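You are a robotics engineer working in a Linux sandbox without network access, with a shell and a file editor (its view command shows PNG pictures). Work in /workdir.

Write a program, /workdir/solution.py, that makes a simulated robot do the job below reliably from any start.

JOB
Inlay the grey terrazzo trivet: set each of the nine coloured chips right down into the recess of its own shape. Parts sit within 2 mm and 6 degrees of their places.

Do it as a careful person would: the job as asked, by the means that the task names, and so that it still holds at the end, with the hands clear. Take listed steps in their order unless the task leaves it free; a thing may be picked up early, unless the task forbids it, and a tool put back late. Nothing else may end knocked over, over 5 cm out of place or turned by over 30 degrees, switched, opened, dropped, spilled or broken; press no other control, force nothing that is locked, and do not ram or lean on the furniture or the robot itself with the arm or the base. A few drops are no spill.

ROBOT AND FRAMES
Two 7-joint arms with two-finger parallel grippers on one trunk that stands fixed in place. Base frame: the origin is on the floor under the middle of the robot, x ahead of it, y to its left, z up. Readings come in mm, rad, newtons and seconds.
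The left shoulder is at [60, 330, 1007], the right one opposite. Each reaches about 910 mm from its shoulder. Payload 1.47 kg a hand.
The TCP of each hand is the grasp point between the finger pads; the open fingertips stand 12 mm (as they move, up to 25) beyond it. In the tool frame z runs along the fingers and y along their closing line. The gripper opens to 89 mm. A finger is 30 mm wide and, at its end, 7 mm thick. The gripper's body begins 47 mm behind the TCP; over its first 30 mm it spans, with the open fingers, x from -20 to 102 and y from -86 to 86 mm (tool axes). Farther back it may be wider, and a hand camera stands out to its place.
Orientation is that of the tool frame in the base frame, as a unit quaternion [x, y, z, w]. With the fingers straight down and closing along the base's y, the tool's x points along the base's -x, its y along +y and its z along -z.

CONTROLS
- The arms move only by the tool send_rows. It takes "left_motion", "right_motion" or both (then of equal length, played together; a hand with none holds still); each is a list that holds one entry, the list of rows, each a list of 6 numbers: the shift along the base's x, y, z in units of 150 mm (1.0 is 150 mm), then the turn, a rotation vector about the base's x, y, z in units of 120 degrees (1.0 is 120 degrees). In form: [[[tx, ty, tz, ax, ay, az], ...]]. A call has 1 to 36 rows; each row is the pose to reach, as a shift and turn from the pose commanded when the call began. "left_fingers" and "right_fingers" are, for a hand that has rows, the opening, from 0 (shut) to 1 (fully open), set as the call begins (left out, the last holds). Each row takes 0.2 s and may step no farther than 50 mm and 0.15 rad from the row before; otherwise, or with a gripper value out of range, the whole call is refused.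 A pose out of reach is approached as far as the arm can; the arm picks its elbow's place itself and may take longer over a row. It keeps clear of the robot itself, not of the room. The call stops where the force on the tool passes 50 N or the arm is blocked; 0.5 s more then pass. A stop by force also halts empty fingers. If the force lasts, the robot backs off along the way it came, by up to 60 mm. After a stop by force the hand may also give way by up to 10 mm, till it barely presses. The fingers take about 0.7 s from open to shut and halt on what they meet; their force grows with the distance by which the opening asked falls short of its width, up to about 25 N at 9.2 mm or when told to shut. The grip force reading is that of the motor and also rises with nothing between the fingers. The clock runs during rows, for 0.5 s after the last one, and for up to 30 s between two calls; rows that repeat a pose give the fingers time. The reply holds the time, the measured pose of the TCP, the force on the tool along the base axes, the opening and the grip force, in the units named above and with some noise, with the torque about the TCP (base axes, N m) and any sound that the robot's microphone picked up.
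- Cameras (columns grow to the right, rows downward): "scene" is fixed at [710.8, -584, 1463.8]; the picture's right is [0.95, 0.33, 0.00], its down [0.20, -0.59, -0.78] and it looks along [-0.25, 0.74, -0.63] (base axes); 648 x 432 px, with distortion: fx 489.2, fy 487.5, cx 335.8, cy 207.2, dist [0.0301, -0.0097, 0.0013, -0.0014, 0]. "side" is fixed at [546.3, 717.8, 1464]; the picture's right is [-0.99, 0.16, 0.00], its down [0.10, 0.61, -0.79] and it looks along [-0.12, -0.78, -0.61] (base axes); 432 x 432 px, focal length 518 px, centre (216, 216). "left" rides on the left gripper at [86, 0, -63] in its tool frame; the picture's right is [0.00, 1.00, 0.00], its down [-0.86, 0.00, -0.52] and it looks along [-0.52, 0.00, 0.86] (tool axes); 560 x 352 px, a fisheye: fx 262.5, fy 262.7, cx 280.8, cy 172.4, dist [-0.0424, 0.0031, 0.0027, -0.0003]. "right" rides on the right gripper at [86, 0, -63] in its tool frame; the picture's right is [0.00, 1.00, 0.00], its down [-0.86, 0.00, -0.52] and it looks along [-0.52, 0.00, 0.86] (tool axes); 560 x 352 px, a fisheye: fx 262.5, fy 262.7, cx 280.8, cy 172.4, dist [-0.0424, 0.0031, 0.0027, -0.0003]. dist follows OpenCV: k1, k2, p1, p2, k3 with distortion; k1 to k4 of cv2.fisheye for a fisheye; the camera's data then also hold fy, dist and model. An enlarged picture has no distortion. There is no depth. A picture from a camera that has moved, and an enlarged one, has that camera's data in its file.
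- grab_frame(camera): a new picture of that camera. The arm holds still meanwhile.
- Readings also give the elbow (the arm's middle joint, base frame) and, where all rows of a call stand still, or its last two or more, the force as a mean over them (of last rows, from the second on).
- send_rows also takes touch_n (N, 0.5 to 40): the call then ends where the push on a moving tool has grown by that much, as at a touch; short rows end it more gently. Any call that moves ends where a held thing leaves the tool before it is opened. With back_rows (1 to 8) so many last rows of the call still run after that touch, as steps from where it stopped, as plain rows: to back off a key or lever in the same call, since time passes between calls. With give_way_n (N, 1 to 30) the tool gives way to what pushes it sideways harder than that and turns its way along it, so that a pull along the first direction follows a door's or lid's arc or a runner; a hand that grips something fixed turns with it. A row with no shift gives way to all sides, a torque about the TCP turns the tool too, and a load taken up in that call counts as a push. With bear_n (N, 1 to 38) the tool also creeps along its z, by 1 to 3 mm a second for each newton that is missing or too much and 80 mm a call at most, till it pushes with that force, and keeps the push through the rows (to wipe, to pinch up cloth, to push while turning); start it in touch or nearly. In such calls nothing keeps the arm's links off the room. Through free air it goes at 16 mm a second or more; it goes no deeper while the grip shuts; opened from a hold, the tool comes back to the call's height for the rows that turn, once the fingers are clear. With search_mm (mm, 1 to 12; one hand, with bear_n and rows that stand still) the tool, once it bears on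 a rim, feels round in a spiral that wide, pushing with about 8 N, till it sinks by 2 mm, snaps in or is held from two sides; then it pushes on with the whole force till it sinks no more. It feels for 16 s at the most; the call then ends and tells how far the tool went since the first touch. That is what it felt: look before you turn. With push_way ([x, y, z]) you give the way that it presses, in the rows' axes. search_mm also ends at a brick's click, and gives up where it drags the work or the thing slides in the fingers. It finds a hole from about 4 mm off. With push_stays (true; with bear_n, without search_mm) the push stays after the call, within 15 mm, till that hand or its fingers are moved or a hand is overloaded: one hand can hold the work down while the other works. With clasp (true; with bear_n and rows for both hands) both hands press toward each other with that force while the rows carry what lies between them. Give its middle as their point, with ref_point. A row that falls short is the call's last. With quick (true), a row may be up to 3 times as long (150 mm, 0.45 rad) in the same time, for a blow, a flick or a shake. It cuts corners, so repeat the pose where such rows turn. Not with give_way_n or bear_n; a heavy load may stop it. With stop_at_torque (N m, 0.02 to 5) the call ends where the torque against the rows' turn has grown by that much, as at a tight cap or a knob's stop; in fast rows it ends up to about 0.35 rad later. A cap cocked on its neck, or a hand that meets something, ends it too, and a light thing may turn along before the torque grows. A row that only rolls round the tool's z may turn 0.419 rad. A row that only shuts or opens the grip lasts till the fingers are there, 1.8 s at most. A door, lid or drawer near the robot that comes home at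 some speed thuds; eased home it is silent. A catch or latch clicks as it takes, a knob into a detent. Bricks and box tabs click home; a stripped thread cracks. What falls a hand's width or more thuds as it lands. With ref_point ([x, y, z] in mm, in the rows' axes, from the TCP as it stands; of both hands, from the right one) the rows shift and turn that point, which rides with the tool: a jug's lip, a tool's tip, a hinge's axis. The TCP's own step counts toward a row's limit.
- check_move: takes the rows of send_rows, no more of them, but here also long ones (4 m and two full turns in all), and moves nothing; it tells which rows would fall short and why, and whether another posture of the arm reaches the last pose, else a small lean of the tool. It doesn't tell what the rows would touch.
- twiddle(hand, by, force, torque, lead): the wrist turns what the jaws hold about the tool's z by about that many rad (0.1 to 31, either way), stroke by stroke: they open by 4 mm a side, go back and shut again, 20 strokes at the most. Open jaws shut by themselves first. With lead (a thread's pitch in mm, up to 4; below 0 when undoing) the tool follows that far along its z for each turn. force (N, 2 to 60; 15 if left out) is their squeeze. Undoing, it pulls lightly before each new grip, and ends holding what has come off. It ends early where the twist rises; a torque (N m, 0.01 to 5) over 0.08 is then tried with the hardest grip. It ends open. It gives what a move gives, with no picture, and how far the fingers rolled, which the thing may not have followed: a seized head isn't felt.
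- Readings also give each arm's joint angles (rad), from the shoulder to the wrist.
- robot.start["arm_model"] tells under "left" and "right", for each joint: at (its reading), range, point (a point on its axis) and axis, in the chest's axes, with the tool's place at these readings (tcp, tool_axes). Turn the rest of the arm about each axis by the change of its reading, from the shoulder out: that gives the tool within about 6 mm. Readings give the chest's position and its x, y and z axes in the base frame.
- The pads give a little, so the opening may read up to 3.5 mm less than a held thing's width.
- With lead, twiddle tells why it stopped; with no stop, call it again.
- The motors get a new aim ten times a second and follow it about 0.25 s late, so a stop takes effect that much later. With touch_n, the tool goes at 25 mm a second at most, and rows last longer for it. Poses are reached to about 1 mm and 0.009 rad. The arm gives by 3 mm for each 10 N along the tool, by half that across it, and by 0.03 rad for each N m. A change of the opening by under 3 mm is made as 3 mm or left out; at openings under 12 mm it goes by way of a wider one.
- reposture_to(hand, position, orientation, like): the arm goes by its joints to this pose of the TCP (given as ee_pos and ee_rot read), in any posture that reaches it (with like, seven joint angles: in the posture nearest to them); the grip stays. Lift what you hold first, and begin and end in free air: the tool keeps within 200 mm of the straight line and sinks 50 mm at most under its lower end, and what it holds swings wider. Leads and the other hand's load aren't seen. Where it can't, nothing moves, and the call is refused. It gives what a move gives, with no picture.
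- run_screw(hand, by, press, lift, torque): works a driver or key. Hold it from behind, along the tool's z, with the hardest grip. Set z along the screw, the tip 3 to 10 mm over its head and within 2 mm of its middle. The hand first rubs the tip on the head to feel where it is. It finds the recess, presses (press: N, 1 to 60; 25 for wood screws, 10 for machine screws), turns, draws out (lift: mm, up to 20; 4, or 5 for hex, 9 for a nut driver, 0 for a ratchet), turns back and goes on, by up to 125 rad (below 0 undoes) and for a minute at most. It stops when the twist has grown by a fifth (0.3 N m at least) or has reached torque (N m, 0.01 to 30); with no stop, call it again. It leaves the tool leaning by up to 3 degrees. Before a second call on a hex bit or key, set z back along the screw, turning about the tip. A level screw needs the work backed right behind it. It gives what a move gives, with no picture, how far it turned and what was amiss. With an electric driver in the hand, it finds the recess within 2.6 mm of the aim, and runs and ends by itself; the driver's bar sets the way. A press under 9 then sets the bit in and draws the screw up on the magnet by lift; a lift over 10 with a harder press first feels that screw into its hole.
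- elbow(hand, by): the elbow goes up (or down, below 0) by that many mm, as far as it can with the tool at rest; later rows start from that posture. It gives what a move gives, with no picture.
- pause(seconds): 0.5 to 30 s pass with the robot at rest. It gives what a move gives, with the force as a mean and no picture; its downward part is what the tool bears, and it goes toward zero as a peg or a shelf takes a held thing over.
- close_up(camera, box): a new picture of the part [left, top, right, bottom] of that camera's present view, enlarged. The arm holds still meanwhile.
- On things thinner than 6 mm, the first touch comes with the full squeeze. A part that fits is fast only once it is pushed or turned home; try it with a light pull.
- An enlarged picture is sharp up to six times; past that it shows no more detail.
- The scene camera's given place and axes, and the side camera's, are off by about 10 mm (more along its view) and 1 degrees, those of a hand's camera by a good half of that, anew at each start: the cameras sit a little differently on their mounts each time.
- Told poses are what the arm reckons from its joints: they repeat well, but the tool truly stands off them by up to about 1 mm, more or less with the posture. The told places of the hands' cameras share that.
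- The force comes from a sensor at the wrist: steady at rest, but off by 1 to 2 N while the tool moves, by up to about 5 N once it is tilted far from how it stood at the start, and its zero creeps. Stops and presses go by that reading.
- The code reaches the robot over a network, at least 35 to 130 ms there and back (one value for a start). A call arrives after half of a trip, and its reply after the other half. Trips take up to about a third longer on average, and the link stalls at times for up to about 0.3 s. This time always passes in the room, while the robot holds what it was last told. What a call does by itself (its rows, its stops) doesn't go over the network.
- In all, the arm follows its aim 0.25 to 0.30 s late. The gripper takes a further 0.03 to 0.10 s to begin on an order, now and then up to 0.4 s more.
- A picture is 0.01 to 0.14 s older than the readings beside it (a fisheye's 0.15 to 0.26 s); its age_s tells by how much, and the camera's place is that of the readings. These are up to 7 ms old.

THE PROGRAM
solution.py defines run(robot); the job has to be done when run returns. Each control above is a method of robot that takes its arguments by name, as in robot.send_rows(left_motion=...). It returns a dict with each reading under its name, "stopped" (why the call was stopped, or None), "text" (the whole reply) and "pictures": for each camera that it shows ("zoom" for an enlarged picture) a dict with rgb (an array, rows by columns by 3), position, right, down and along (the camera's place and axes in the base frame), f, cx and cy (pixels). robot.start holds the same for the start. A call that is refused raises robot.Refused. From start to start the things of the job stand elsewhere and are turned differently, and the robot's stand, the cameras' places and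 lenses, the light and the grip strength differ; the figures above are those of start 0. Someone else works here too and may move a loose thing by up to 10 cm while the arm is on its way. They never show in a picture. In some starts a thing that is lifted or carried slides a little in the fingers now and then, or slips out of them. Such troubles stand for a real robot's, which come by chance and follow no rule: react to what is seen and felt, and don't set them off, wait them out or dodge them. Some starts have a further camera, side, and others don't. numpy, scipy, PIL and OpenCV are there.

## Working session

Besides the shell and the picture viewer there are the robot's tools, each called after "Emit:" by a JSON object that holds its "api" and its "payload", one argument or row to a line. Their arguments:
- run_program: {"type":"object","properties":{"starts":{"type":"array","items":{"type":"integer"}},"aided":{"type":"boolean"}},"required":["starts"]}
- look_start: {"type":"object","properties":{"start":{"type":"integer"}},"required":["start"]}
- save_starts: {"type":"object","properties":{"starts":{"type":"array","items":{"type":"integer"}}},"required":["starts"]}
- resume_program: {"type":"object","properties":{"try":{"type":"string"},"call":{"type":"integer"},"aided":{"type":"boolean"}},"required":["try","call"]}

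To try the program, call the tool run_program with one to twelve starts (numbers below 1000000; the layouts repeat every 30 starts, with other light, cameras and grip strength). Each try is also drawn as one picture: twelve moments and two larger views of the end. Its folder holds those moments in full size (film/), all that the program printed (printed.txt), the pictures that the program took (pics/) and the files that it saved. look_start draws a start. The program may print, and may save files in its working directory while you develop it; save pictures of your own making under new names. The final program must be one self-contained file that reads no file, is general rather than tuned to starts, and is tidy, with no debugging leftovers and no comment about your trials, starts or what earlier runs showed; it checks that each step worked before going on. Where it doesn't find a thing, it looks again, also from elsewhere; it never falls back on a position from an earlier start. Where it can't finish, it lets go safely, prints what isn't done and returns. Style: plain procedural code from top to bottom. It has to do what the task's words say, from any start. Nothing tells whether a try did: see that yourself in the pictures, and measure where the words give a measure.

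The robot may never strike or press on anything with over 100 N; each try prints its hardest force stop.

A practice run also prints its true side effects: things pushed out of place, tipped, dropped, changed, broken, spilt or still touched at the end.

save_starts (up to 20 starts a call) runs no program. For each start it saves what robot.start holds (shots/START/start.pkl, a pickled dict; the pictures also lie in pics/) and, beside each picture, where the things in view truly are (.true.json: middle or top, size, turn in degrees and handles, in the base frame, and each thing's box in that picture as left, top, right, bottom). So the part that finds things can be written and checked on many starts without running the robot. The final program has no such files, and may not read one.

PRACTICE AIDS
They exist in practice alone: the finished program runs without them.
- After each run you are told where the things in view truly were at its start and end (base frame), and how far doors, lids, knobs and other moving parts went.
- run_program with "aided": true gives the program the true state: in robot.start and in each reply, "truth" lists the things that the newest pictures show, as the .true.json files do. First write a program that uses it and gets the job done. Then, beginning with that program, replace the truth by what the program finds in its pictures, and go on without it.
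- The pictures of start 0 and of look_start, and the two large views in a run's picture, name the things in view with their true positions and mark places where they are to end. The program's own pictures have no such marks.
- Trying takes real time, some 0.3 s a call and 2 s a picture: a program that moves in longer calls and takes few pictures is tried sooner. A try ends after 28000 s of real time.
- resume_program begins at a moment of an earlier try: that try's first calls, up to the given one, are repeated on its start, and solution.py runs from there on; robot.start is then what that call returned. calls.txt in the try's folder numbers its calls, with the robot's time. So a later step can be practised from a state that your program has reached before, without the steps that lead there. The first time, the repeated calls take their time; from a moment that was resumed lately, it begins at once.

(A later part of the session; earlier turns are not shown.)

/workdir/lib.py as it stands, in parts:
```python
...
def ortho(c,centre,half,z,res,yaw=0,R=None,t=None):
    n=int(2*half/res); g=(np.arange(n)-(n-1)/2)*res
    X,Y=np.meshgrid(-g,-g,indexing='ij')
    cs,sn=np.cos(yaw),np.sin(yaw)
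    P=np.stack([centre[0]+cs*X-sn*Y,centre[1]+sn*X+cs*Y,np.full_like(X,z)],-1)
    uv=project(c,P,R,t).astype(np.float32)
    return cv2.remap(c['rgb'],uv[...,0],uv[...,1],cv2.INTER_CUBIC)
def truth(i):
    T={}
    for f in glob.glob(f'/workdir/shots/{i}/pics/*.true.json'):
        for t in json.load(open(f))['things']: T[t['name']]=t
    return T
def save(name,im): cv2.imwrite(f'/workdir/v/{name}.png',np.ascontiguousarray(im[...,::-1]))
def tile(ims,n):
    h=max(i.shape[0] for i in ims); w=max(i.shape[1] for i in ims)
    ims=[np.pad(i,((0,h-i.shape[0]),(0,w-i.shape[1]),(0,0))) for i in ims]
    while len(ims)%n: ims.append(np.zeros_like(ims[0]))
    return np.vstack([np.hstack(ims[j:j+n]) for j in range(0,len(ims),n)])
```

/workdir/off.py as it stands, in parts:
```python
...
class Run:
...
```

```bash
cd /workdir; cat lib.py t4.py t5.py t2.py; cat runs/011_start1/notes.txt; ls runs/011_start1 runs/011_start1/film
```

```text
import numpy as np, cv2, pickle, json, glob
from scipy.spatial.transform import Rotation as Rot
def camR(c): 
    M=np.array([c['right'],c['down'],c['along']],float).T
    u,_,v=np.linalg.svd(M); return u@v
def project(c,P,R=None,t=None):
    R=camR(c) if R is None else R; t=np.asarray(c['position']) if t is None else t
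    q=(np.asarray(P,float)-t)@R
    z=np.maximum(q[...,2],1e-6); x=q[...,0]/z; y=q[...,1]/z
    m=c.get('model'); d=c.get('dist')
    if m=='fisheye':
        r=np.hypot(x,y)+1e-12; th=np.arctan(r); t2=th*th
        s=th*(1+t2*(d[0]+t2*(d[1]+t2*(d[2]+t2*d[3]))))/r; x=x*s;y=y*s
    elif m=='radial':
        r2=x*x+y*y; s=1+r2*(d[0]+r2*(d[1]+r2*d[4]))
        x,y=x*s+2*d[2]*x*y+d[3]*(r2+2*x*x), y*s+d[2]*(r2+2*y*y)+2*d[3]*x*y
    return np.stack([c['f']*x+c['cx'],c.get('fy',c['f'])*y+c['cy']],-1)
def ortho(c,centre,half,z,res,yaw=0,R=None,t=None):
    n=int(2*half/res); g=(np.arange(n)-(n-1)/2)*res
    X,Y=np.meshgrid(-g,-g,indexing='ij')
    cs,sn=np.cos(yaw),np.sin(yaw)
    P=np.stack([centre[0]+cs*X-sn*Y,centre[1]+sn*X+cs*Y,np.full_like(X,z)],-1)
    uv=project(c,P,R,t).astype(np.float32)
    return cv2.remap(c['rgb'],uv[...,0],uv[...,1],cv2.INTER_CUBIC)
def truth(i):
    T={}
    for f in glob.glob(f'/workdir/shots/{i}/pics/*.true.json'):
        for t in json.load(open(f))['things']: T[t['name']]=t
    return T
def save(name,im): cv2.imwrite(f'/workdir/v/{name}.png',np.ascontiguousarray(im[...,::-1]))
def tile(ims,n):
    h=max(i.shape[0] for i in ims); w=max(i.shape[1] for i in ims)
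    ims=[np.pad(i,((0,h-i.shape[0]),(0,w-i.shape[1]),(0,0))) for i in ims]
    while len(ims)%n: ims.append(np.zeros_like(ims[0]))
    return np.vstack([np.hstack(ims[j:j+n]) for j in range(0,len(ims),n)])
from off import *
import sys
for d in sys.argv[1:]:
    R=Run(d)
    for i,(n,k,r) in enumerate(R.log):
        if r.get('stopped') and 'held thing' in r['stopped']:
            h='left' if 'left_motion' in k else 'right'
            name=[L for L in R.looks if L['call']<=i][-1]['arm']['tag'][0]
            print(d,i+1,name,'rows',len(k[h+'_motion'][0]),r['stopped'][:20],'last',np.round(np.array(k[h+'_motion'][0][-1])*[150,150,150,120,120,120]),'from',R.log[i-1][2].get(h+'_ee_pos'),'at',r[h+'_ee_pos'],r[h+'_grip_width'],[l for l in r['text'].split('\n') if 'ound' in l or 'heard' in l])
            for j in range(i,min(i+6,len(R.log))):
                for t in R.log[j][2].get('truth',[]) if R.log[j][0]=='close_up' else []:
                    if t['name']==name+' chip': print('    ',j+1,t)
from off import *
import itertools
# seated-check bias against the visible height
rows={h:[] for h in (9.5,10,10.6,11.3)}
for st in (1,4,5,8):
    R=Run(11,st); Ls=[L for L in R.looks if L['by']=='set_in' and L['arm']['held'] is None]
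    for L in Ls:
        v=R.view(L); n,g=L['arm']['tag']; mid=L['points'].mean(0)
        seat=L['trivet']@S.recess_pose(n,10); seat[:3,3]=mid+[0,0,8]
        if n=='teal':
            if abs(S.wrap(S.tool_angles(seat@g.tool)[0]-L['arm']['yaw']))>1: seat=seat@S.flat_pose(0,0,0,np.pi)
        for h in rows:
            f=S.fit_chip([v],n,seat,S.LYING,height=h); d=S.flat_pose(0,0,0,-L['arm']['yaw'])[:3,:3]@(f.pose[:3,3]-seat[:3,3])
            rows[h].append([*d[:2],f.agreement,f.swell])
for h,r in rows.items(): r=np.array(r); print(h,r.mean(0).round(2),r.std(0).round(2),r.min(0).round(2),r.max(0).round(2))
for n,o in S.OUTLINE.items():
    m=cv2.moments(np.float32(o)); c=np.array([m['m10'],m['m01']])/m['m00']; out=[]
    for i,(nm,d) in enumerate(zip(*S.sides_of(o))):
        u=np.array([nm[1],-nm[0]]); v=d-o@nm; uu=o@u; a,b=sorted([uu[i],uu[(i+1)%len(o)]])
        al=[]
        for v0,v1 in ((7,33),(2.5,60)):
            P=cv2.intersectConvexConvex(np.float32(np.c_[uu,v]),np.float32(S.rectangle(-99,99,v0,v1)))[1].reshape(-1,2)
            A=P[P[:,0]>P[:,0].max()-.5,1]; B=P[P[:,0]<P[:,0].min()+.5,1]
            al.append(round(np.degrees(np.arctan(max(A.min()-B.max(),B.min()-A.max(),0)/np.ptp(P[:,0])))))
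        out.append(f'[m{min(c@u-a,b-c@u):.0f} h{d-c@nm:.0f} a{al[0]}/{al[1]}]')
    print(n,*out)
from off import *
import time,sys
for n in S.OUTLINE: print(n,sorted((round(np.degrees(t))%180,round(float(w)),round(float(c))) for t,m,w,c in S.pinches_of(n))[::2])
rng=np.random.default_rng(0)
for k in range(140):
    st=k%20
    T=truth(st); t=T['grey terrazzo trivet']; t0=time.time()
    job=NS(trivet=S.flat_pose(*t['centre'][:2],864,np.radians(t['yaw']+90)),seated=set(),chips={})
    for n in S.OUTLINE:
        c=T[n+' chip']; job.chips[n]=S.flat_pose(*c['centre'][:2],866,np.radians(c['yaw'])+(k>=20)*rng.uniform(0,6.3))
    job.spots=[p[:2,3].copy() for p in job.chips.values()]
    out=[]
    while len(job.seated)<9:
        steps=[S.plan_chip(job,n,False) for n in job.chips if n not in job.seated]; steps=[s for s in steps if s and s.cost<=S.RELAY_COST]
        if not steps: steps=[s for s in [S.plan_chip(job,n,True) for n in job.chips if n not in job.seated] if s]
        if not steps: out.append('FAIL '+str([(n,show(job.chips[n])[:4]) for n in set(job.chips)-job.seated])); break
        s=min(steps,key=lambda s:s.cost); job.chips[s.name]=s.target
        if s.home: job.seated.add(s.name)
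        lean=round(np.degrees(S.tool_angles(s.grip.tool)[1]))
        c=s.grip.cost-max(lean,-1.5*lean)
        out.append(f"{'' if s.home else 'RELAY-'}{s.name[:3]}:{s.grip.hand[0]}{lean}{'V' if c>30 else 'v' if c>10 else ''}")
    o=' '.join(out)
    if 'FAIL' in o or 'V' in o or '36' in o: print(k,st,o,round(time.time()-t0,1))
#17 cal True [-5.97, -2.37, -2.68, -0.0, 0.0, 0.01] [662.13, 54.58, 863.82, 1.06, 0.0, 0.0]
#19 search red [598.34, -94.87, 865.82, -0.22, 0.0, 0.0] 1.0
#19 search purple [647.93, -184.93, 865.82, -146.64, -0.02, -0.01] 1.0
#19 search blue [574.18, -160.13, 865.82, 178.97, -0.0, -0.0] 0.99
#19 search orange [749.73, -195.59, 865.82, 3.79, 0.0, -0.01] 0.96
#19 search black [694.11, -109.72, 865.82, 4.11, -0.0, 0.01] 0.94
#33 cal True [4.12, -4.67, -2.76, -0.0, -0.0, -0.0] [662.06, 53.82, 864.69, 1.52, 0.0, 0.0]
#35 search teal [611.29, 324.88, 866.69, 65.87, -0.01, 0.01] 1.0
#35 search yellow [720.28, 267.57, 866.68, -169.13, 0.02, 0.01] 0.99
#35 search pink [685.66, 332.5, 866.69, 49.52, 0.01, 0.0] 0.93
#36 search green [620.9, 226.65, 866.68, 37.39, 0.01, 0.02] 1.0
#36 green left True 0.0 [-180.0, -0.0]
#38  hover [0.35, 0.11, -0.01, -0.12, -0.03, 0.01] 1.0 164.0
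#39   lower 14 True [0.06, 0.36, 14.22, 0.06, 0.06, 0.23] [0.1, 0.3, 0.2]
#40   lower 0 True [-0.29, -0.27, 0.62, 0.06, 0.06, 0.23] [0.4, 0.0, -0.1]
#42  grip 0.0 [-0.11, -0.36, -0.01, -0.27, 0.01, -0.03] 1.0 66.0 -0.2
#45  held 0.0 [-0.06, 0.02, 0.5, 0.01, -1.01, 0.01] 1.0 64.0 -0.19
#45  recess [-0.01, -0.23, -0.1, 0.09, -0.02, -0.03] 0.8 510.0 0.13
#47   lower 13 True [0.12, 0.49, 13.57, -0.0, 0.13, -0.32] [0.3, -0.2, -0.1]
#48   lower 8 True [-0.2, -1.04, 7.87, -0.0, 0.13, -0.32] [0.1, 0.2, 0.0]
#49   lower -2 True [0.56, 0.49, 0.07, -0.0, 0.06, -0.18] [-0.8, 0.3, 2.8]
#52  seated [0.75, 0.45, 0.01, 0.75, 0.01, 0.01] 0.92 144.0
#52 pink left True 2.1 [-0.0, -0.0]
#54  hover [0.23, 0.0, 0.0, -0.42, 0.02, -0.02] 0.88 146.0
#55   lower 14 True [0.16, -0.97, 13.37, -0.07, 0.19, 0.11] [0.1, 0.4, 0.0]
#56   lower 0 True [-0.22, 1.18, 0.47, -0.07, 0.08, 0.07] [-0.1, 0.3, 0.1]
#58  grip -0.1 [-0.21, 0.58, -0.0, -0.21, -0.02, 0.01] 1.0 90.0 -0.08
#61  held -0.1 [-0.21, 0.0, 0.68, 0.02, -3.16, -0.01] 0.56 50.0 -0.0
#61  recess [0.01, 0.02, -0.07, 0.03, 0.01, 0.02] 0.98 384.0 0.1
#63   lower 13 True [-0.14, 0.64, 13.07, 0.18, 0.13, 0.02] [0.1, 0.1, -0.5]
#64   lower 8 True [0.26, -0.27, 7.97, 0.18, 0.13, 0.02] [0.4, 0.1, -0.1]
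#65   lower -2 True [-0.1, -0.05, -0.13, 0.18, 0.22, -0.05] [-0.6, 0.3, 3.2]
#68  seated [-0.74, 0.13, 0.01, -0.13, -0.01, -0.0] 0.79 126.0
#68 red left True 8.0 [-180.0, 8.0]
#70  hover [-1.37, -1.4, -0.0, 0.79, -0.01, 0.0] 1.0 162.0
#71   lower 14 True [0.63, 0.1, 14.31, -0.1, -0.02, 0.08] [0.1, 0.2, -0.2]
#72   lower 0 True [-0.38, -0.5, -0.39, -0.1, -0.02, 0.08] [0.3, 0.3, 0.2]
#74  grip 0.1 [-0.06, -0.68, -0.0, -0.61, 0.0, -0.02] 1.0 74.0 -0.11
#77  held 0.1 [0.06, -0.0, -0.11, 0.01, 1.13, -0.01] 0.95 70.0 -0.24
#77  recess [0.17, 0.05, -0.01, -0.0, -0.0, -0.0] 0.96 322.0 0.15
#79   lower 13 True [-0.57, 0.3, 13.4, 0.03, 0.11, -0.22] [0.2, 0.1, -0.1]
#80   lower 8 True [0.1, -0.18, 8.1, 0.03, 0.11, -0.22] [0.4, 0.2, 0.0]
#81   lower -2 True [0.17, -0.19, 0.1, 0.1, 0.18, -0.13] [-0.5, 0.6, 2.8]
#84  seated [0.86, -0.15, 0.0, -0.02, -0.01, 0.0] 0.84 130.0
#84 blue left True 8.0 [-0.0, 8.0]
#86  hover [1.13, 1.31, 0.0, 0.46, 0.0, -0.0] 0.99 170.0
#87   lower 14 True [0.11, 0.13, 14.5, -0.35, 0.15, -0.06] [0.3, 0.0, 0.0]
#88   lower 0 True [-0.35, -0.15, 0.22, 0.11, -0.32, -0.03] [0.4, 0.2, 0.1]
#90  grip 0.0 [0.14, -0.1, -0.0, 0.1, 0.0, 0.0] 0.97 66.0 -0.09
#93  held 0.0 [0.08, -0.0, 0.33, 0.0, 0.82, -0.0] 1.0 66.0 -0.13
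#93  recess [0.12, 0.1, -0.04, -0.09, -0.0, 0.01] 0.86 262.0 0.05
#95   lower 13 True [0.42, -0.24, 13.23, -0.23, 0.08, 0.33] [0.1, 0.1, 0.3]
#96   lower 8 True [-0.55, 0.54, 7.84, -0.11, -0.16, -0.11] [0.6, 0.2, 0.2]
#97   lower -2 True [0.02, -0.21, -0.16, -0.11, -0.16, -0.11] [0.4, 0.2, 2.8]
#100  seated [-0.62, 0.15, 0.01, -0.28, -0.01, -0.01] 0.84 140.0
#100 teal left True 17.75 [61.39, 15.0]
#102  hover [0.07, 0.01, 0.0, 0.46, 0.0, 0.01] 1.0 160.0
#103   lower 14 True [-0.17, -0.32, 13.91, 0.25, -0.01, -0.09] [-0.2, 0.3, 0.1]
#104   lower 0 True [0.04, 0.43, 0.21, 0.25, -0.01, -0.09] [0.1, 0.2, 0.4]
#106  grip -0.0 [-0.11, 0.18, -0.0, -0.02, 0.02, -0.01] 1.0 82.0 -0.15
#109  held -0.0 [-0.05, -0.04, -0.1, -0.01, -0.83, 1.54] 1.0 82.0 -0.1
#109  recess [0.29, 0.42, 0.0, 0.04, -0.0, 0.0] 0.88 144.0 0.27
#111   lower 13 True [-0.02, 0.5, 13.8, 0.1, 0.03, 0.03] [-0.1, 0.1, 0.0]
#112   lower 8 True [-0.02, -0.14, 8.0, 0.1, 0.03, 0.03] [0.4, 0.3, 0.2]
#113   lower -2 True [-0.13, -0.48, 0.1, 0.1, 0.03, 0.03] [-0.6, 0.6, 3.1]
#116  seated [-0.24, -0.95, -0.0, 1.1, 0.0, -0.01] 0.86 130.0
#116 yellow left True 20.5 [98.37, 8.0]
#119  hover [-0.18, 0.08, -0.0, 0.05, -0.01, -0.0] 0.98 164.0
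#120   lower 14 True [0.13, 0.23, 14.14, 0.04, 0.28, -0.14] [0.1, 0.1, -0.2]
#121   lower 0 True [0.6, 0.54, 0.34, 0.04, 0.28, -0.14] [0.1, -0.4, 0.2]
#123  grip -0.08 [0.18, 0.13, -0.0, 0.01, -0.02, -0.01] 1.0 86.0 -0.07
#127  held -0.08 [0.0, 0.01, 0.14, -0.0, 0.04, 0.25] 0.95 84.0 -0.18
#127  recess [0.12, -0.1, -0.05, -0.04, -0.02, -0.01] 0.95 248.0 0.08
#129   lower 13 True [-0.36, -0.23, 12.74, -0.05, -0.29, 0.12] [-0.2, 0.1, 0.0]
#130   lower 8 True [-0.05, -0.14, 7.54, 0.04, -0.15, 0.3] [0.2, 0.1, -0.1]
#131   lower -2 True [0.24, -0.3, 0.34, 0.05, -0.21, 0.21] [0.4, 0.6, 2.6]
#134  seated [-0.24, -0.58, 0.0, -0.33, 0.01, 0.01] 0.84 132.0
#136 black right True 0.0 [-180.0, -0.0]
#138  hover [-1.52, 0.09, -0.01, 0.32, -0.01, -0.01] 0.89 144.0
#139   lower 14 True [-0.36, 0.1, 14.15, -0.07, -0.1, -0.0] [0.0, 0.1, -0.4]
#140   lower 0 True [0.03, -0.03, 0.65, -0.07, -0.1, -0.0] [-0.3, 0.1, -0.1]
#142  grip -0.1 [-0.04, 0.19, -0.0, 0.11, 0.02, 0.01] 0.81 60.0 -0.07
#145  held -0.1 [-0.02, 0.02, 0.32, -0.0, -0.23, -0.0] 1.0 74.0 -0.17
#145  recess [0.26, 0.01, -0.01, -0.11, -0.0, 0.0] 0.97 126.0 -0.01
#147   lower 13 True [0.77, -0.21, 13.09, 0.08, 0.11, 0.04] [-0.1, 0.2, -0.4]
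#148   lower 8 True [-0.74, -0.11, 8.29, 0.08, 0.11, 0.04] [-0.2, 0.0, -0.6]
#149   lower -2 True [0.31, 0.09, -0.51, 0.08, 0.11, 0.04] [-1.4, -0.5, 2.6]
#152  seated [1.96, 0.52, 0.01, -0.65, 0.0, -0.01] 0.71 110.0
#152 orange right True 21.0 [-90.0, 21.0]
#154  hover [-1.21, 1.85, -0.0, 0.06, -0.01, -0.0] 1.0 176.0
#155   lower 14 True [0.41, 0.12, 14.62, -0.22, 0.08, -0.03] [0.0, -0.4, -0.6]
#156   lower 0 True [0.3, 0.03, -0.88, -0.22, 0.08, -0.03] [0.0, -0.2, -0.5]
#158  grip 0.0 [0.39, -0.15, -0.0, -0.3, 0.01, 0.02] 0.95 82.0 -0.12
#159 STOP stopped in row 5 (right hand): the held thing left the tool; the commanded pose is now the measured one []
#160 TROUBLE slipped out
#163 search orange [662.77, 52.68, 865.82, -103.67, -0.0, 0.01] 0.99
#163 purple right False 25.6 [-0.0, -0.0]
#165  hover [0.81, -0.39, -0.0, 0.08, 0.02, 0.02] 1.0 168.0
#166   lower 14 True [0.31, -0.18, 14.12, -0.09, -0.11, -0.04] [-0.2, 0.0, -0.2]
#167   lower 0 True [-0.16, -0.34, -0.18, -0.09, -0.11, -0.04] [-0.2, 0.1, -0.1]
#169  grip 0.1 [-0.67, -0.5, -0.0, -0.36, 0.01, -0.0] 1.0 80.0 -0.28
#173   lower 5 True [-0.48, -0.15, 5.19, -0.22, 0.04, 0.15] [-0.2, 0.1, -0.4]
#174   lower -2 False [0.0, 0.2, 0.19, -0.22, -0.01, -0.0] [-0.3, 0.1, 0.3]
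#177 purple left True 0.0 [-180.0, -0.0]
#179  hover [0.07, 0.46, 0.0, 0.0, -0.02, -0.01] 1.0 168.0
#180   lower 14 True [0.03, -0.36, 14.05, -0.26, -0.3, 0.09] [0.0, -0.3, 0.0]
#181   lower 0 True [-0.27, -0.64, 0.25, -0.26, -0.3, 0.09] [-0.1, -0.2, 0.0]
#183  grip 0.1 [-0.03, -0.79, -0.0, -0.01, 0.01, -0.0] 1.0 82.0 -0.21
#186  held 0.1 [-0.02, 0.0, 0.08, 0.0, -0.3, 0.01] 1.0 82.0 -0.28
#186  recess [-0.02, -0.01, -0.04, 0.0, -0.0, 0.0] 0.98 208.0 0.13
#188   lower 13 True [0.71, 0.37, 13.44, 0.12, -0.06, 0.16] [-0.1, 0.2, -0.2]
#189   lower 8 True [-0.11, 0.01, 7.94, 0.12, -0.06, 0.16] [0.1, 0.0, -0.2]
#190   lower -2 True [0.43, -0.0, -0.06, 0.12, -0.09, 0.05] [-0.6, 0.3, 3.2]
#193  seated [1.01, -0.07, 0.0, 0.7, 0.0, 0.0] 0.92 148.0
runs/011_start1:
calls.txt
film
film.png
log.pkl
notes.txt
pics
printed.txt
solution.py

runs/011_start1/film:
00_0s.png
01_24s.png
02_54s.png
03_72s.png
04_89s.png
05_114s.png
06_134s.png
07_173s.png
08_208s.png
09_247s.png
10_311s.png
11_366s.png
```

```bash
cd /workdir; python3 - <<'E'
from off import *
r=Run(11,1)
for i,(n,k,rep) in enumerate(r.log):
    if rep.get('stopped') and 'left the tool' in rep['stopped']:
        print(i+1,n,{a:b for a,b in k.items() if 'motion' not in a}); print(rep['text']); print(rep.keys()); print(rep['truth'][:3]); break
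print(r.start.keys())
E
cat runs/011_start1/printed.txt | head -60
```

```text
159 send_rows {}
clock: 290.4
left_ee_pos: [399.9, 460.2, 1096.8]
left_ee_rot: [0.997, -0.08, 0.003, 0.001]
left_force: [0.4, -0.2, 0.0]
left_mean force: [0.3, -0.1, 0.14]
left_wrist_torque: [0.04, 0.06, 0.0]
left_grip_width: 45.1
left_gripper_force: 0.1
left_joint angles: [0.585, -0.55, -0.696, 2.033, -0.339, 1.543, -0.187]
left_elbow: [-19.8, 423.1, 1277.9]
right_ee_pos: [749.0, -199.5, 922.8]
right_ee_rot: [0.67, 0.72, 0.125, -0.133]
right_force: [-0.3, -0.1, -0.6]
right_mean force: [-0.11, -0.08, -0.48]
right_wrist_torque: [0.07, -0.04, 0.0]
right_grip_width: 0.0
right_gripper_force: 22.4
right_joint angles: [-0.157, 1.005, 0.552, 0.785, -0.096, 1.391, -1.473]
right_elbow: [332.1, -345.0, 1125.9]
right joints allow a turn about the tool's z of: [4.712, -1.745]
chest position: [0.1, 0.1, 1007.1]
chest axes: [[1.0, 0.0, 0.0], [0.0, 1.0, 0.0], [0.0, 0.0, 1.0]]
stopped in row 5 (right hand): the held thing left the tool; the commanded pose is now the measured one
dict_keys(['stopped', 'text', 'clock', 'left_ee_pos', 'left_ee_rot', 'left_force', 'left_mean force', 'left_wrist_torque', 'left_grip_width', 'left_gripper_force', 'left_joint angles', 'left_elbow', 'right_ee_pos', 'right_ee_rot', 'right_force', 'right_mean force', 'right_wrist_torque', 'right_grip_width', 'right_gripper_force', 'right_joint angles', 'right_elbow', "right joints allow a turn about the tool's z of", 'chest position', 'chest axes', 'stopped in row 5 (right hand)', 'truth', 'pictures'])
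[{'name': 'grey terrazzo trivet', 'centre': [662.0, 54.0, 857.0], 'size': [192.0, 192.0, 14.0], 'yaw': -88.0, 'tilt': 0, 'foot_top_z': [850.0, 864.0]}, {'name': 'red chip', 'centre': [724.0, 121.0, 866.0], 'size': [46.0, 28.0, 16.0], 'yaw': -68.0, 'tilt': 0, 'foot_top_z': [858.0, 874.0]}, {'name': 'yellow chip', 'centre': [726.0, 58.0, 866.0], 'size': [41.0, 34.0, 16.0], 'yaw': 27.0, 'tilt': 0, 'foot_top_z': [858.0, 874.0]}]
dict_keys(['stopped', 'text', 'clock', 'left_ee_pos', 'left_ee_rot', 'left_force', 'left_wrist_torque', 'left_grip_width', 'left_gripper_force', 'left_joint angles', 'left_elbow', 'right_ee_pos', 'right_ee_rot', 'right_force', 'right_wrist_torque', 'right_grip_width', 'right_gripper_force', 'right_joint angles', 'right_elbow', 'chest position', 'chest axes', 'truth', 'pictures', 'arm_model'])
#159 STOP stopped in row 5 (right hand): the held thing left the tool; the commanded pose is now the measured one []
#160 TROUBLE slipped out
calls 195 cpu 11 wall 530
```

```bash
cd /workdir; python3 t4.py runs/010_start* runs/011_start* | cut -c1-330; for s in 1 2 11; do echo == $s; grep -v "lower\|hover\|recess\|seated\|search" runs/011_start$s/notes.txt | cut -c1-150 | head -60; done
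```

```text
runs/011_start1 159 orange rows 5 stopped in row 5 (ri last [ 0.  0. 38. -0. -0.  0.] from None at [749.0, -199.5, 922.8] 0.0 []
     163 {'name': 'orange chip', 'centre': [753.0, -205.0, 858.0], 'size': [40.0, 32.0, 16.0], 'yaw': -5.0, 'tilt': 0, 'foot_top_z': [850.0, 866.0]}
runs/011_start11 96 blue rows 10 stopped in row 8 (ri last [  4. 236.   0.   0.  -0.  41.] from [578.7, -264.7, 918.0] at [582.3, -43.1, 918.2] 0.0 []
     99 {'name': 'blue chip', 'centre': [583.0, -132.0, 872.0], 'size': [42.0, 30.0, 16.0], 'yaw': 49.0, 'tilt': 0, 'foot_top_z': [864.0, 880.0]}
     101 {'name': 'blue chip', 'centre': [583.0, -132.0, 872.0], 'size': [42.0, 30.0, 16.0], 'yaw': 49.0, 'tilt': 0, 'foot_top_z': [864.0, 880.0]}
runs/011_start11 107 green rows 18 stopped in row 11 (r last [  75. -179.   -0.    0.    0.  119.] from [563.9, 137.7, 918.8] at [607.9, 33.0, 918.9] 0.0 []
     110 {'name': 'green chip', 'centre': [596.0, 90.0, 858.0], 'size': [50.0, 24.0, 16.0], 'yaw': 176.0, 'tilt': 180, 'foot_top_z': [850.0, 866.0]}
     111 {'name': 'green chip', 'centre': [596.0, 90.0, 858.0], 'size': [50.0, 24.0, 16.0], 'yaw': 176.0, 'tilt': 180, 'foot_top_z': [850.0, 866.0]}
runs/011_start2 59 red rows 12 stopped in row 12 (l last [135. 247.   0.  -0.  -0. -48.] from [531.4, -198.3, 921.3] at [666.2, 48.1, 920.5] 0.0 []
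     62 {'name': 'red chip', 'centre': [660.0, 36.0, 872.0], 'size': [46.0, 28.0, 16.0], 'yaw': -69.0, 'tilt': 0, 'foot_top_z': [864.0, 880.0]}
     64 {'name': 'red chip', 'centre': [660.0, 36.0, 872.0], 'size': [46.0, 28.0, 16.0], 'yaw': -69.0, 'tilt': 0, 'foot_top_z': [864.0, 880.0]}
runs/011_start2 106 blue rows 21 stopped in row 8 (ri last [  31.  348.    0.   -0.   -0. -131.] from [537.4, -307.4, 917.9] at [549.7, -170.3, 917.8] 0.0 []
     109 {'name': 'blue chip', 'centre': [544.0, -206.0, 858.0], 'size': [42.0, 30.0, 16.0], 'yaw': 161.0, 'tilt': 0, 'foot_top_z': [850.0, 866.0]}
     111 {'name': 'blue chip', 'centre': [544.0, -206.0, 858.0], 'size': [42.0, 30.0, 16.0], 'yaw': 161.0, 'tilt': 0, 'foot_top_z': [850.0, 866.0]}
runs/011_start2 116 black rows 5 stopped in row 5 (ri last [ 0.  0. 37. -0. -0.  0.] from None at [642.2, -212.9, 919.2] 0.0 []
     120 {'name': 'black chip', 'centre': [680.0, -216.0, 863.0], 'size': [46.0, 26.0, 16.0], 'yaw': -94.0, 'tilt': 90, 'foot_top_z': [850.0, 876.0]}
== 1
#17 cal True [-5.97, -2.37, -2.68, -0.0, 0.0, 0.01] [662.13, 54.58, 863.82, 1.06, 0.0, 0.0]
#33 cal True [4.12, -4.67, -2.76, -0.0, -0.0, -0.0] [662.06, 53.82, 864.69, 1.52, 0.0, 0.0]
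#36 green left True 0.0 [-180.0, -0.0]
#42  grip 0.0 [-0.11, -0.36, -0.01, -0.27, 0.01, -0.03] 1.0 66.0 -0.2
#45  held 0.0 [-0.06, 0.02, 0.5, 0.01, -1.01, 0.01] 1.0 64.0 -0.19
#52 pink left True 2.1 [-0.0, -0.0]
#58  grip -0.1 [-0.21, 0.58, -0.0, -0.21, -0.02, 0.01] 1.0 90.0 -0.08
#61  held -0.1 [-0.21, 0.0, 0.68, 0.02, -3.16, -0.01] 0.56 50.0 -0.0
#68 red left True 8.0 [-180.0, 8.0]
#74  grip 0.1 [-0.06, -0.68, -0.0, -0.61, 0.0, -0.02] 1.0 74.0 -0.11
#77  held 0.1 [0.06, -0.0, -0.11, 0.01, 1.13, -0.01] 0.95 70.0 -0.24
#84 blue left True 8.0 [-0.0, 8.0]
#90  grip 0.0 [0.14, -0.1, -0.0, 0.1, 0.0, 0.0] 0.97 66.0 -0.09
#93  held 0.0 [0.08, -0.0, 0.33, 0.0, 0.82, -0.0] 1.0 66.0 -0.13
#100 teal left True 17.75 [61.39, 15.0]
#106  grip -0.0 [-0.11, 0.18, -0.0, -0.02, 0.02, -0.01] 1.0 82.0 -0.15
#109  held -0.0 [-0.05, -0.04, -0.1, -0.01, -0.83, 1.54] 1.0 82.0 -0.1
#116 yellow left True 20.5 [98.37, 8.0]
#123  grip -0.08 [0.18, 0.13, -0.0, 0.01, -0.02, -0.01] 1.0 86.0 -0.07
#127  held -0.08 [0.0, 0.01, 0.14, -0.0, 0.04, 0.25] 0.95 84.0 -0.18
#136 black right True 0.0 [-180.0, -0.0]
#142  grip -0.1 [-0.04, 0.19, -0.0, 0.11, 0.02, 0.01] 0.81 60.0 -0.07
#145  held -0.1 [-0.02, 0.02, 0.32, -0.0, -0.23, -0.0] 1.0 74.0 -0.17
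#152 orange right True 21.0 [-90.0, 21.0]
#158  grip 0.0 [0.39, -0.15, -0.0, -0.3, 0.01, 0.02] 0.95 82.0 -0.12
#159 STOP stopped in row 5 (right hand): the held thing left the tool; the commanded pose is now the measured one []
#160 TROUBLE slipped out
#163 purple right False 25.6 [-0.0, -0.0]
#169  grip 0.1 [-0.67, -0.5, -0.0, -0.36, 0.01, -0.0] 1.0 80.0 -0.28
#177 purple left True 0.0 [-180.0, -0.0]
#183  grip 0.1 [-0.03, -0.79, -0.0, -0.01, 0.01, -0.0] 1.0 82.0 -0.21
#186  held 0.1 [-0.02, 0.0, 0.08, 0.0, -0.3, 0.01] 1.0 82.0 -0.28
== 2
#17 cal True [0.6, 2.83, -11.62, 0.0, 0.0, -0.0] [613.03, -52.74, 863.72, -0.62, 0.0, 0.0]
#33 cal True [-0.72, 1.59, -13.56, 0.0, 0.01, -0.0] [613.86, -53.97, 864.25, -1.39, 0.0, 0.0]
#35 pink left True 2.1 [-0.0, -0.0]
#41  grip 0.0 [-0.13, 0.21, 0.0, -0.57, -0.01, 0.0] 1.0 88.0 -0.11
#44  held 0.0 [0.03, 0.01, 0.0, -0.0, 0.37, -0.01] 0.8 70.0 -0.14
#51 red left True 8.0 [-180.0, 8.0]
#57  grip -0.1 [0.04, -0.1, -0.0, -0.07, 0.0, -0.0] 1.0 72.0 -0.23
#59 STOP stopped in row 12 (left hand): the held thing left the tool; the commanded pose is now the measured one []
#59 TROUBLE the left hand was stopped on its way
#62 yellow left True 20.16 [136.85, 8.0]
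#68  grip -0.08 [-0.4, -0.44, -0.0, -0.06, 0.02, -0.02] 1.0 100.0 -0.23
#71  held -0.08 [0.01, -0.01, -0.07, -0.0, 0.11, 0.1] 1.0 102.0 -0.27
#80 orange right True 0.0 [-180.0, -0.0]
#86  grip 0.0 [-0.16, -0.45, -0.0, -0.24, -0.02, 0.01] 1.0 88.0 0.08
#90  held 0.0 [0.22, 0.02, -1.35, 0.01, 2.75, 0.0] 1.0 92.0 0.1
#98 blue right True 0.0 [-0.0, -0.0]
#104  grip -0.1 [0.35, 0.4, -0.0, 0.12, -0.01, -0.0] 0.94 64.0 -0.04
#106 STOP stopped in row 8 (right hand): the held thing left the tool; the commanded pose is now the measured one []
#106 TROUBLE the right hand was stopped on its way
#109 black right True 0.0 [-180.0, -0.0]
#115  grip -0.2 [-0.47, 0.04, 0.0, 0.14, -0.0, 0.02] 0.94 66.0 0.01
#116 STOP stopped in row 5 (right hand): the held thing left the tool; the commanded pose is now the measured one []
#117 TROUBLE slipped out
#120 purple right True 0.0 [-0.0, -0.0]
#127  grip 0.1 [0.73, -0.23, 0.0, 0.19, -0.02, -0.01] 1.0 78.0 -0.07
#131 STOP None ['right hand out of reach, approached as far as the arm can: row 6 (row 6: joint 1 at its end (1 is at the shoulder); short by 4.0 mm a
#131 TROUBLE the right hand was stopped on its way
#134 green right True 0.0 [-0.0, -0.0]
#135 STOP None ['right hand out of reach, approached as far as the arm can: row 7 (row 7: joint 1 at its end (1 is at the shoulder); short by 13.0 mm 
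#135 TROUBLE the right hand was stopped on its way
#138 blue right True 0.0 [-180.0, -0.0]
#140 TROUBLE the blue chip is not where it was
#144 green right True 0.0 [-0.0, -0.0]
#150  grip 0.1 [0.06, 0.06, -0.0, -0.03, -0.03, -0.0] 1.0 62.0 -0.14
#153  held 0.1 [0.12, -0.0, -3.54, -0.0, 2.0, -0.0] 1.0 66.0 -0.13
#162 blue right True 0.0 [-180.0, -0.0]
#168  grip -0.1 [0.12, 0.44, 0.0, 0.72, 0.02, -0.0] 1.0 72.0 -0.17
#171  held -0.1 [-0.09, 0.02, 0.23, -0.0, -1.07, -0.02] 0.86 62.0 -0.02
#178 teal right True 21.0 [-180.0, 21.0]
#184  grip 0.1 [-0.25, -0.33, 0.0, 0.03, 0.0, -0.03] 1.0 64.0 -0.09
#187  held 0.1 [0.18, 0.04, -0.41, 0.01, 1.39, 0.02] 1.0 64.0 -0.06
== 11
#17 cal True [-2.99, -5.67, -1.74, -0.01, 0.01, -0.01] [655.06, -53.95, 863.59, -1.84, 0.0, 0.0]
#34 cal True [-1.05, 1.85, -2.55, -0.0, 0.01, 0.0] [655.08, -54.98, 865.07, -2.21, 0.0, 0.0]
#36 pink left True 10.1 [-0.0, 8.0]
#42  grip 0.1 [0.62, 0.27, 0.0, 0.4, 0.0, 0.0] 1.0 90.0 -0.13
#45  held 0.1 [0.04, 0.02, 0.08, 0.0, 0.57, -0.0] 0.8 72.0 -0.14
#53 red left True 21.0 [-180.0, 21.0]
#59  grip 0.1 [0.16, -0.71, 0.0, -0.41, 0.0, 0.01] 0.95 70.0 -0.09
#62  held 0.1 [0.06, -0.05, -0.13, 0.0, 1.02, -0.01] 1.0 74.0 -0.08
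#71 purple right True 0.0 [-0.0, -0.0]
#77  grip 0.0 [-0.25, -0.41, -0.0, 0.31, -0.02, -0.02] 1.0 80.0 -0.23
#81  held 0.0 [0.0, -0.02, -0.11, 0.0, 0.03, -0.01] 1.0 80.0 -0.29
#88 blue right True 0.0 [-180.0, -0.0]
#94  grip -0.1 [-0.21, -0.05, -0.0, 0.38, -0.0, -0.01] 1.0 70.0 -0.01
#96 STOP stopped in row 8 (right hand): the held thing left the tool; the commanded pose is now the measured one []
#96 TROUBLE the right hand was stopped on its way
#99 green right True 0.0 [-0.0, -0.0]
#105  grip -0.1 [-0.34, -0.17, -0.0, 0.2, -0.02, -0.0] 1.0 64.0 -0.22
#107 STOP stopped in row 11 (right hand): the held thing left the tool; the commanded pose is now the measured one []
#107 TROUBLE the right hand was stopped on its way
#111 orange right True 8.0 [-180.0, 8.0]
#117  grip 0.0 [0.53, 0.45, 0.0, 0.02, 0.0, -0.0] 1.0 92.0 -0.04
#120  held 0.0 [-0.03, 0.08, 0.08, 0.02, -0.31, 0.01] 0.93 86.0 -0.16
#129 teal left False 25.99 [-180.0, -0.0]
#135  grip 0.1 [0.16, -0.24, -0.0, -0.4, 0.0, -0.0] 1.0 60.0 -0.25
#142 teal right True 0.0 [-180.0, -0.0]
#148  grip 0.1 [0.71, 0.19, -0.0, 0.08, 0.01, -0.0] 0.97 56.0 -0.19
#151  held 0.1 [-0.01, 0.02, -2.2, 0.01, -0.01, -0.0] 0.88 56.0 -0.07
#162 yellow left True 31.0 [-180.0, 31.0]
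#168  grip 0.0 [0.14, -0.18, -0.0, 0.22, -0.0, 0.03] 0.7 52.0 -0.5
#171  held 0.0 [0.27, -0.05, -0.44, 0.01, -0.47, -0.02] 1.0 78.0 -0.02
#180 black right True 59.9 [72.9, 21.0]
#186  grip 0.06 [0.53, -0.1, -0.0, 0.26, -0.0, -0.01] 0.8 86.0 -0.13
#189  held 0.06 [0.08, 0.12, 0.3, -0.0, -0.78, 2.45] 0.89 96.0 -0.21
```

```bash
cd /workdir; python3 - <<'E'
from off import *
for st in range(0,20):
    T=truth(st); t=T['grey terrazzo trivet']; c=np.array(t['centre'])
    ch=np.array([v['centre'] for k,v in T.items() if 'chip' in k])-c
    print(st,c[:2],'chips x',ch[:,0].min(),ch[:,0].max(),'|y|',abs(ch[:,1]).min(),abs(ch[:,1]).max(),[(k[:14],(np.array(v['centre'])-c)[:2].astype(int).tolist(),[int(x) for x in v['size']]) for k,v in T.items() if 'chip' not in k and 'trivet' not in k])
r=Run(11,1)
for j in r.start['arm_model']['right']['joints'] if isinstance(r.start['arm_model']['right'],dict) and 'joints' in r.start['arm_model']['right'] else [r.start['arm_model']['right']]: print(j)
print([rep['pictures']['zoom']['rgb'].shape for n,k,rep in r.log if n=='close_up'][:24])
E
```

```text
0 [610.  50.] chips x -91.0 98.0 |y| 151.0 244.0 []
1 [662.  54.] chips x -89.0 87.0 |y| 150.0 279.0 []
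2 [614. -53.] chips x -81.0 103.0 |y| 146.0 274.0 []
3 [613.  16.] chips x -98.0 91.0 |y| 145.0 285.0 []
4 [600. -64.] chips x -102.0 116.0 |y| 150.0 299.0 []
5 [640.  35.] chips x -46.0 134.0 |y| 142.0 267.0 []
6 [645.  88.] chips x -87.0 100.0 |y| 143.0 299.0 []
7 [615.  65.] chips x -111.0 83.0 |y| 135.0 264.0 []
8 [664. 104.] chips x -107.0 93.0 |y| 141.0 283.0 []
9 [606.  13.] chips x -87.0 111.0 |y| 135.0 271.0 []
10 [618.  66.] chips x -112.0 101.0 |y| 142.0 281.0 []
11 [655. -54.] chips x -91.0 131.0 |y| 31.0 277.0 []
12 [654.  -5.] chips x -81.0 97.0 |y| 134.0 287.0 []
13 [593. -40.] chips x -90.0 122.0 |y| 148.0 269.0 []
14 [649. -42.] chips x -93.0 101.0 |y| 141.0 273.0 []
15 [642.  11.] chips x -37.0 127.0 |y| 145.0 273.0 []
16 [645.   1.] chips x -79.0 118.0 |y| 142.0 248.0 []
17 [690. -37.] chips x -75.0 114.0 |y| 142.0 263.0 []
18 [610. 100.] chips x -91.0 104.0 |y| 154.0 268.0 []
19 [641. -57.] chips x -70.0 134.0 |y| 132.0 268.0 []
{'at': [-0.80582, -0.23719, 0.20176, 1.77099, 0.04677, 1.60117, 2.53614], 'range': [[-3.05433, 3.05433], [-2.02458, 2.05949], [-3.05433, 3.05433], [-0.05236, 3.15905], [-3.05433, 3.05433], [-1.65806, 3.10669], [-3.05433, 3.05433]], 'point': [[60.0, -330.0, 0.0], [60.0, -330.0, 0.0], [12.3, -280.3, 284.8], [54.5, -309.1, 296.9], [335.5, -500.2, 385.4], [335.5, -500.2, 385.4], [398.0, -543.8, 288.5]], 'axis': [[0.0, 0.0, 1.0], [0.7214, 0.6925, 0.0], [-0.1627, 0.1695, 0.972], [0.5719, 0.819, -0.0471], [0.8203, -0.571, 0.0324], [0.5713, 0.8207, -0.0003], [0.0016, -0.0015, -1.0]], 'slides': [False, False, False, False, False, False, False], 'tcp': [398.3, -544.0, 138.7], 'tool_axes': [[-1.0, 0.0027, -0.0016], [0.0027, 1.0, -0.0015], [0.0016, -0.0015, -1.0]]}
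[(560, 560, 3), (560, 560, 3), (560, 560, 3), (560, 560, 3), (560, 560, 3), (560, 560, 3), (560, 560, 3), (560, 560, 3), (560, 560, 3), (560, 560, 3), (560, 560, 3), (560, 560, 3), (560, 560, 3), (560, 560, 3), (560, 560, 3), (560, 560, 3), (560, 560, 3), (560, 560, 3), (560, 560, 3), (560, 560, 3), (560, 560, 3), (560, 560, 3), (560, 560, 3), (560, 560, 3)]
```

```bash
cd /workdir; python3 - <<'E'
from off import *
from lib import ortho
ims=[]
for st in (0,4,8,11,13,17):
    s=pickle.load(open(f'shots/{st}/start.pkl','rb')); c=s['pictures']['scene']; t=truth(st)['grey terrazzo trivet']['centre']
    ims.append(ortho(c,(t[0]+100,t[1]),420,850,1.6))
save('clutter',tile(ims,3))
E
```

```text
(no output)
```

View /workdir/v/clutter.png

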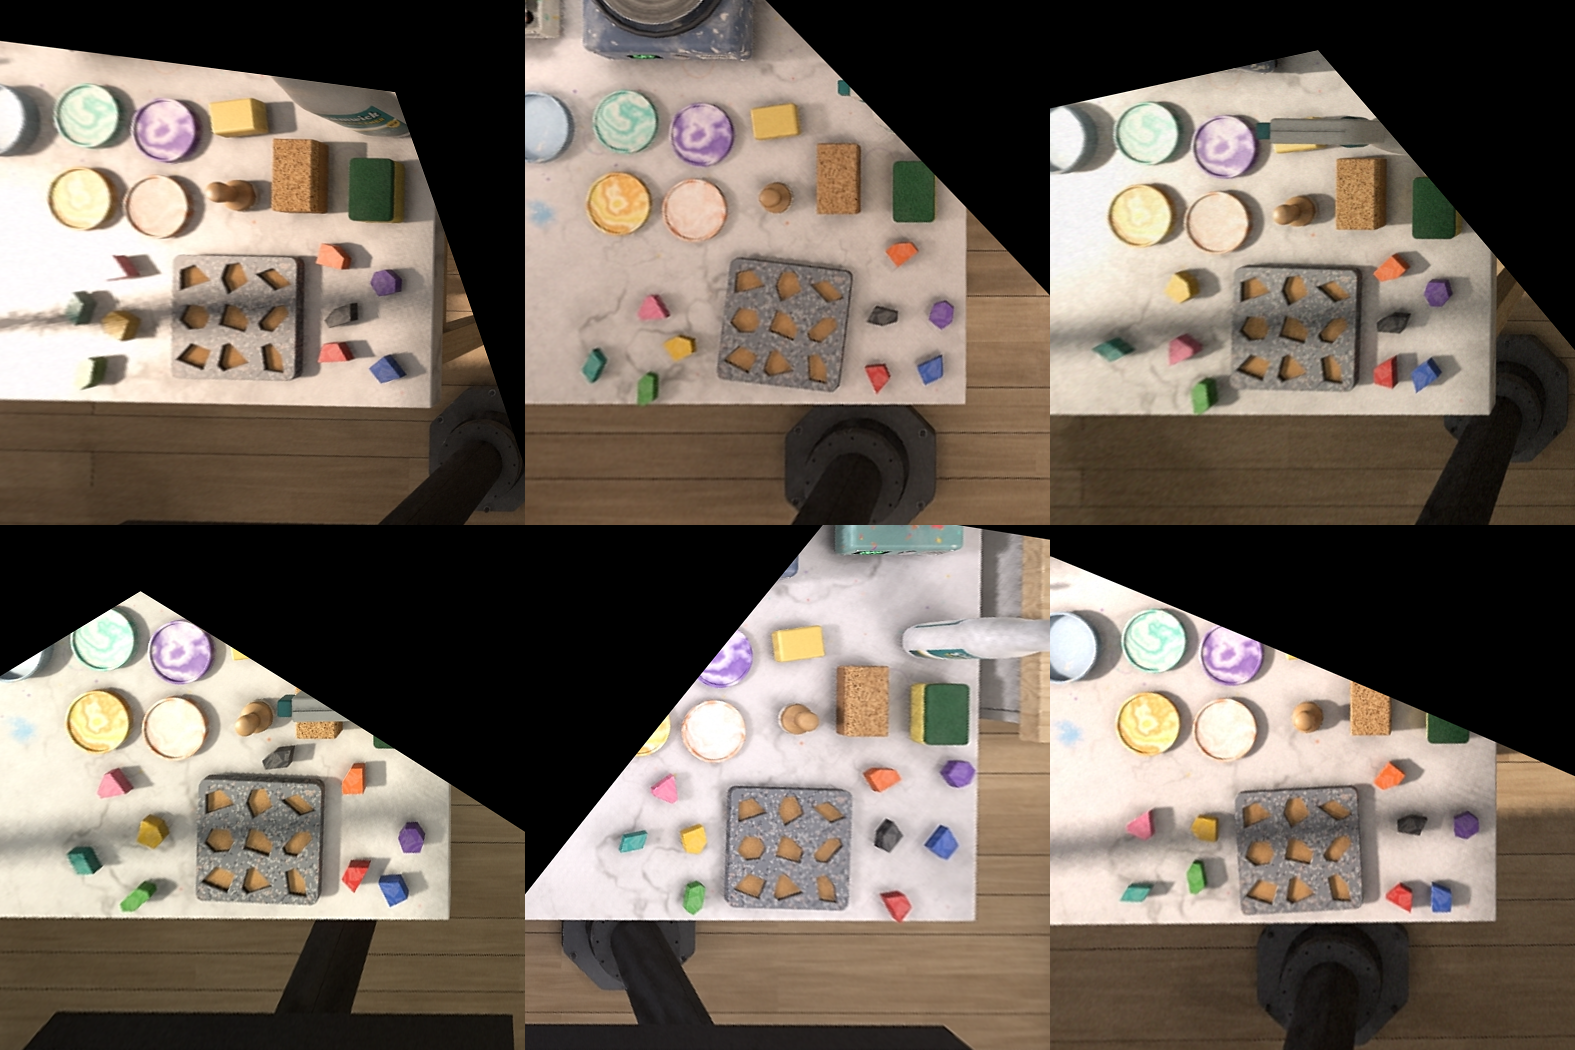

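```bash
cd /workdir; python3 - <<'E'
from off import *
for st in range(0,20):
    s=pickle.load(open(f'shots/{st}/start.pkl','rb'))
    print(st,np.round(s['left_joint angles'],1),np.round(s['right_joint angles'],1),np.round(s['left_ee_pos']),np.round(s['right_ee_pos']))
for st in (2,4):
    r=Run(11,st)
    print([(i,round(rep['right_joint angles'][2],1)) for i,(n,k,rep) in enumerate(r.log) if 'right_motion' in k][::2])
E
```

```text
0 [ 0.9 -0.6 -0.5  2.1 -0.3  1.5 -2.7] [ 0.8 -0.2 -0.1  1.8 -0.   1.6 -2.5] [ 383.  259. 1088.] [ 381.  -90. 1134.]
1 [ 1.3 -0.7 -0.7  2.1 -0.4  1.6 -2.5] [-0.8 -0.2  0.2  1.8  0.   1.6  2.5] [ 386.  256. 1103.] [ 398. -544. 1146.]
2 [-0.7 -0.3 -0.   2.  -0.   1.4  2.4] [ 1.1 -0.4 -0.4  1.8 -0.1  1.7 -2.4] [ 351.  605. 1091.] [ 368. -132. 1168.]
3 [ 0.9 -0.4 -0.3  1.8 -0.1  1.8 -2.5] [ 1.1 -0.4 -0.4  1.8 -0.1  1.7 -2.4] [ 357.  162. 1190.] [ 364. -143. 1164.]
4 [-0.7 -0.3 -0.   1.9 -0.   1.5  2.4] [ 1.2 -0.5 -0.4  1.8 -0.2  1.8 -2.4] [ 357.  599. 1111.] [ 353. -169. 1182.]
5 [ 0.9 -0.6 -0.3  2.  -0.2  1.6 -2.5] [-0.6 -0.2  0.   1.8  0.   1.6  2.5] [ 340.  194. 1135.] [ 387. -561. 1129.]
6 [ 1.2 -0.8 -0.4  2.  -0.3  1.9 -2.4] [-0.9 -0.3  0.3  2.   0.1  1.4  2.5] [ 308.  242. 1176.] [ 407. -529. 1090.]
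7 [ 1.2 -0.7 -0.5  2.1 -0.3  1.6 -2.4] [ 0.9 -0.3 -0.3  1.9 -0.1  1.5 -2.4] [ 334.  204. 1119.] [ 376. -106. 1108.]
8 [ 1.2 -0.8 -0.4  2.  -0.3  1.9 -2.4] [ 0.6 -0.1  0.1  1.6  0.   1.7 -2.5] [ 298.  252. 1176.] [ 386.  -63. 1174.]
9 [ 1.3 -0.7 -0.7  2.1 -0.4  1.6 -2.5] [-0.8 -0.3  0.2  1.9  0.   1.5  2.5] [ 386.  256. 1096.] [ 378. -573. 1098.]
10 [ 1.4 -0.7 -0.5  1.9 -0.4  1.9 -2.3] [ 0.6 -0.2  0.1  1.7  0.   1.6 -2.5] [ 329.  212. 1187.] [ 386.  -64. 1156.]
11 [-0.7 -0.2 -0.1  1.9 -0.   1.5  2.4] [ 1.2 -0.6 -0.5  2.  -0.3  1.7 -2.4] [ 352.  605. 1122.] [ 345. -185. 1147.]
12 [ 1.2 -0.5 -0.4  1.8 -0.2  1.8 -2.4] [ 1.  -0.3 -0.4  1.7 -0.1  1.7 -2.5] [ 340.  195. 1195.] [ 367. -136. 1187.]
13 [ 1.3 -0.5 -0.5  1.9 -0.3  1.7 -2.3] [-0.6 -0.2 -0.1  1.8 -0.   1.6  2.4] [ 354.  168. 1160.] [ 353. -604. 1147.]
14 [ 1.5 -0.7 -0.8  1.9 -0.4  1.7 -2.4] [-0.6 -0.2 -0.1  1.9 -0.   1.5  2.4] [ 399.  234. 1137.] [ 362. -593. 1121.]
15 [ 1.5 -0.8 -0.8  2.1 -0.5  1.7 -2.3] [-0.2  0.2 -0.6  1.3  0.1  1.7  2.4] [ 392.  246. 1100.] [ 472. -642. 1151.]
16 [ 1.3 -0.5 -0.5  1.8 -0.2  1.8 -2.4] [-0.5  0.1 -0.2  1.5  0.   1.5  2.4] [ 354.  167. 1179.] [ 465. -650. 1098.]
17 [-0.7 -0.3 -0.1  1.9 -0.   1.5  2.4] [ 1.2 -0.5 -0.4  1.9 -0.2  1.7 -2.4] [ 349.  607. 1097.] [ 347. -182. 1171.]
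18 [ 1.5 -0.8 -0.7  1.9 -0.5  1.8 -2.4] [ 0.6 -0.2  0.1  1.7  0.   1.6 -2.5] [ 388.  253. 1138.] [ 386.  -68. 1151.]
19 [ 1.3 -0.6 -0.5  1.9 -0.3  1.7 -2.3] [ 1.  -0.5 -0.4  2.1 -0.2  1.5 -2.4] [ 346.  182. 1160.] [ 358. -160. 1102.]
[(2, -0.4), (5, -0.3), (9, -0.5), (13, -0.8), (17, -1.0), (80, -2.0), (83, -2.0), (86, -2.0), (88, -2.1), (91, -2.0), (93, -2.0), (95, -2.0), (98, -1.4), (101, -1.5), (104, -1.4), (106, -1.6), (109, -1.9), (112, -1.9), (115, -1.9), (117, -1.5), (120, -1.8), (123, -2.0), (125, -2.0), (128, -1.7), (130, -1.6), (132, -1.4), (135, -1.6), (138, -1.3), (141, -1.1), (144, -0.5), (147, -0.4), (150, -0.4), (153, -0.4), (155, -0.4), (157, -0.4), (159, -0.4), (162, -0.4), (165, -0.4), (168, -0.4), (171, -0.4), (173, -0.4), (175, -0.4), (178, -0.1), (181, -0.1), (184, -0.1), (187, -0.4), (189, -0.4), (191, -0.4), (194, -0.4)]
[(2, -0.5), (5, -0.3), (9, -0.6), (13, -0.8), (17, -0.9), (55, -1.7), (58, -1.8), (61, -1.7), (63, -1.6), (66, -1.7), (69, -1.7), (71, -1.7), (74, -1.5), (76, -1.5), (79, -1.5), (81, -1.5), (83, -1.5), (86, -1.7), (89, -1.7), (92, -1.7), (95, -1.7), (97, -1.7), (99, -1.8), (102, -1.4), (105, -1.4), (108, -1.4), (111, -1.5), (113, -1.5), (115, -1.5), (118, -1.5), (121, -1.6), (123, -1.6), (126, -1.3), (129, -1.4), (131, -1.4), (133, -1.4), (135, -1.4), (138, -1.6), (140, -1.3), (144, -0.2), (146, -0.2), (149, -0.5), (152, -0.5), (154, -0.5), (156, -0.5), (160, -0.6), (162, -0.6), (165, -1.1), (168, -1.1), (170, -1.1), (172, -1.1), (175, -2.7)]
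```

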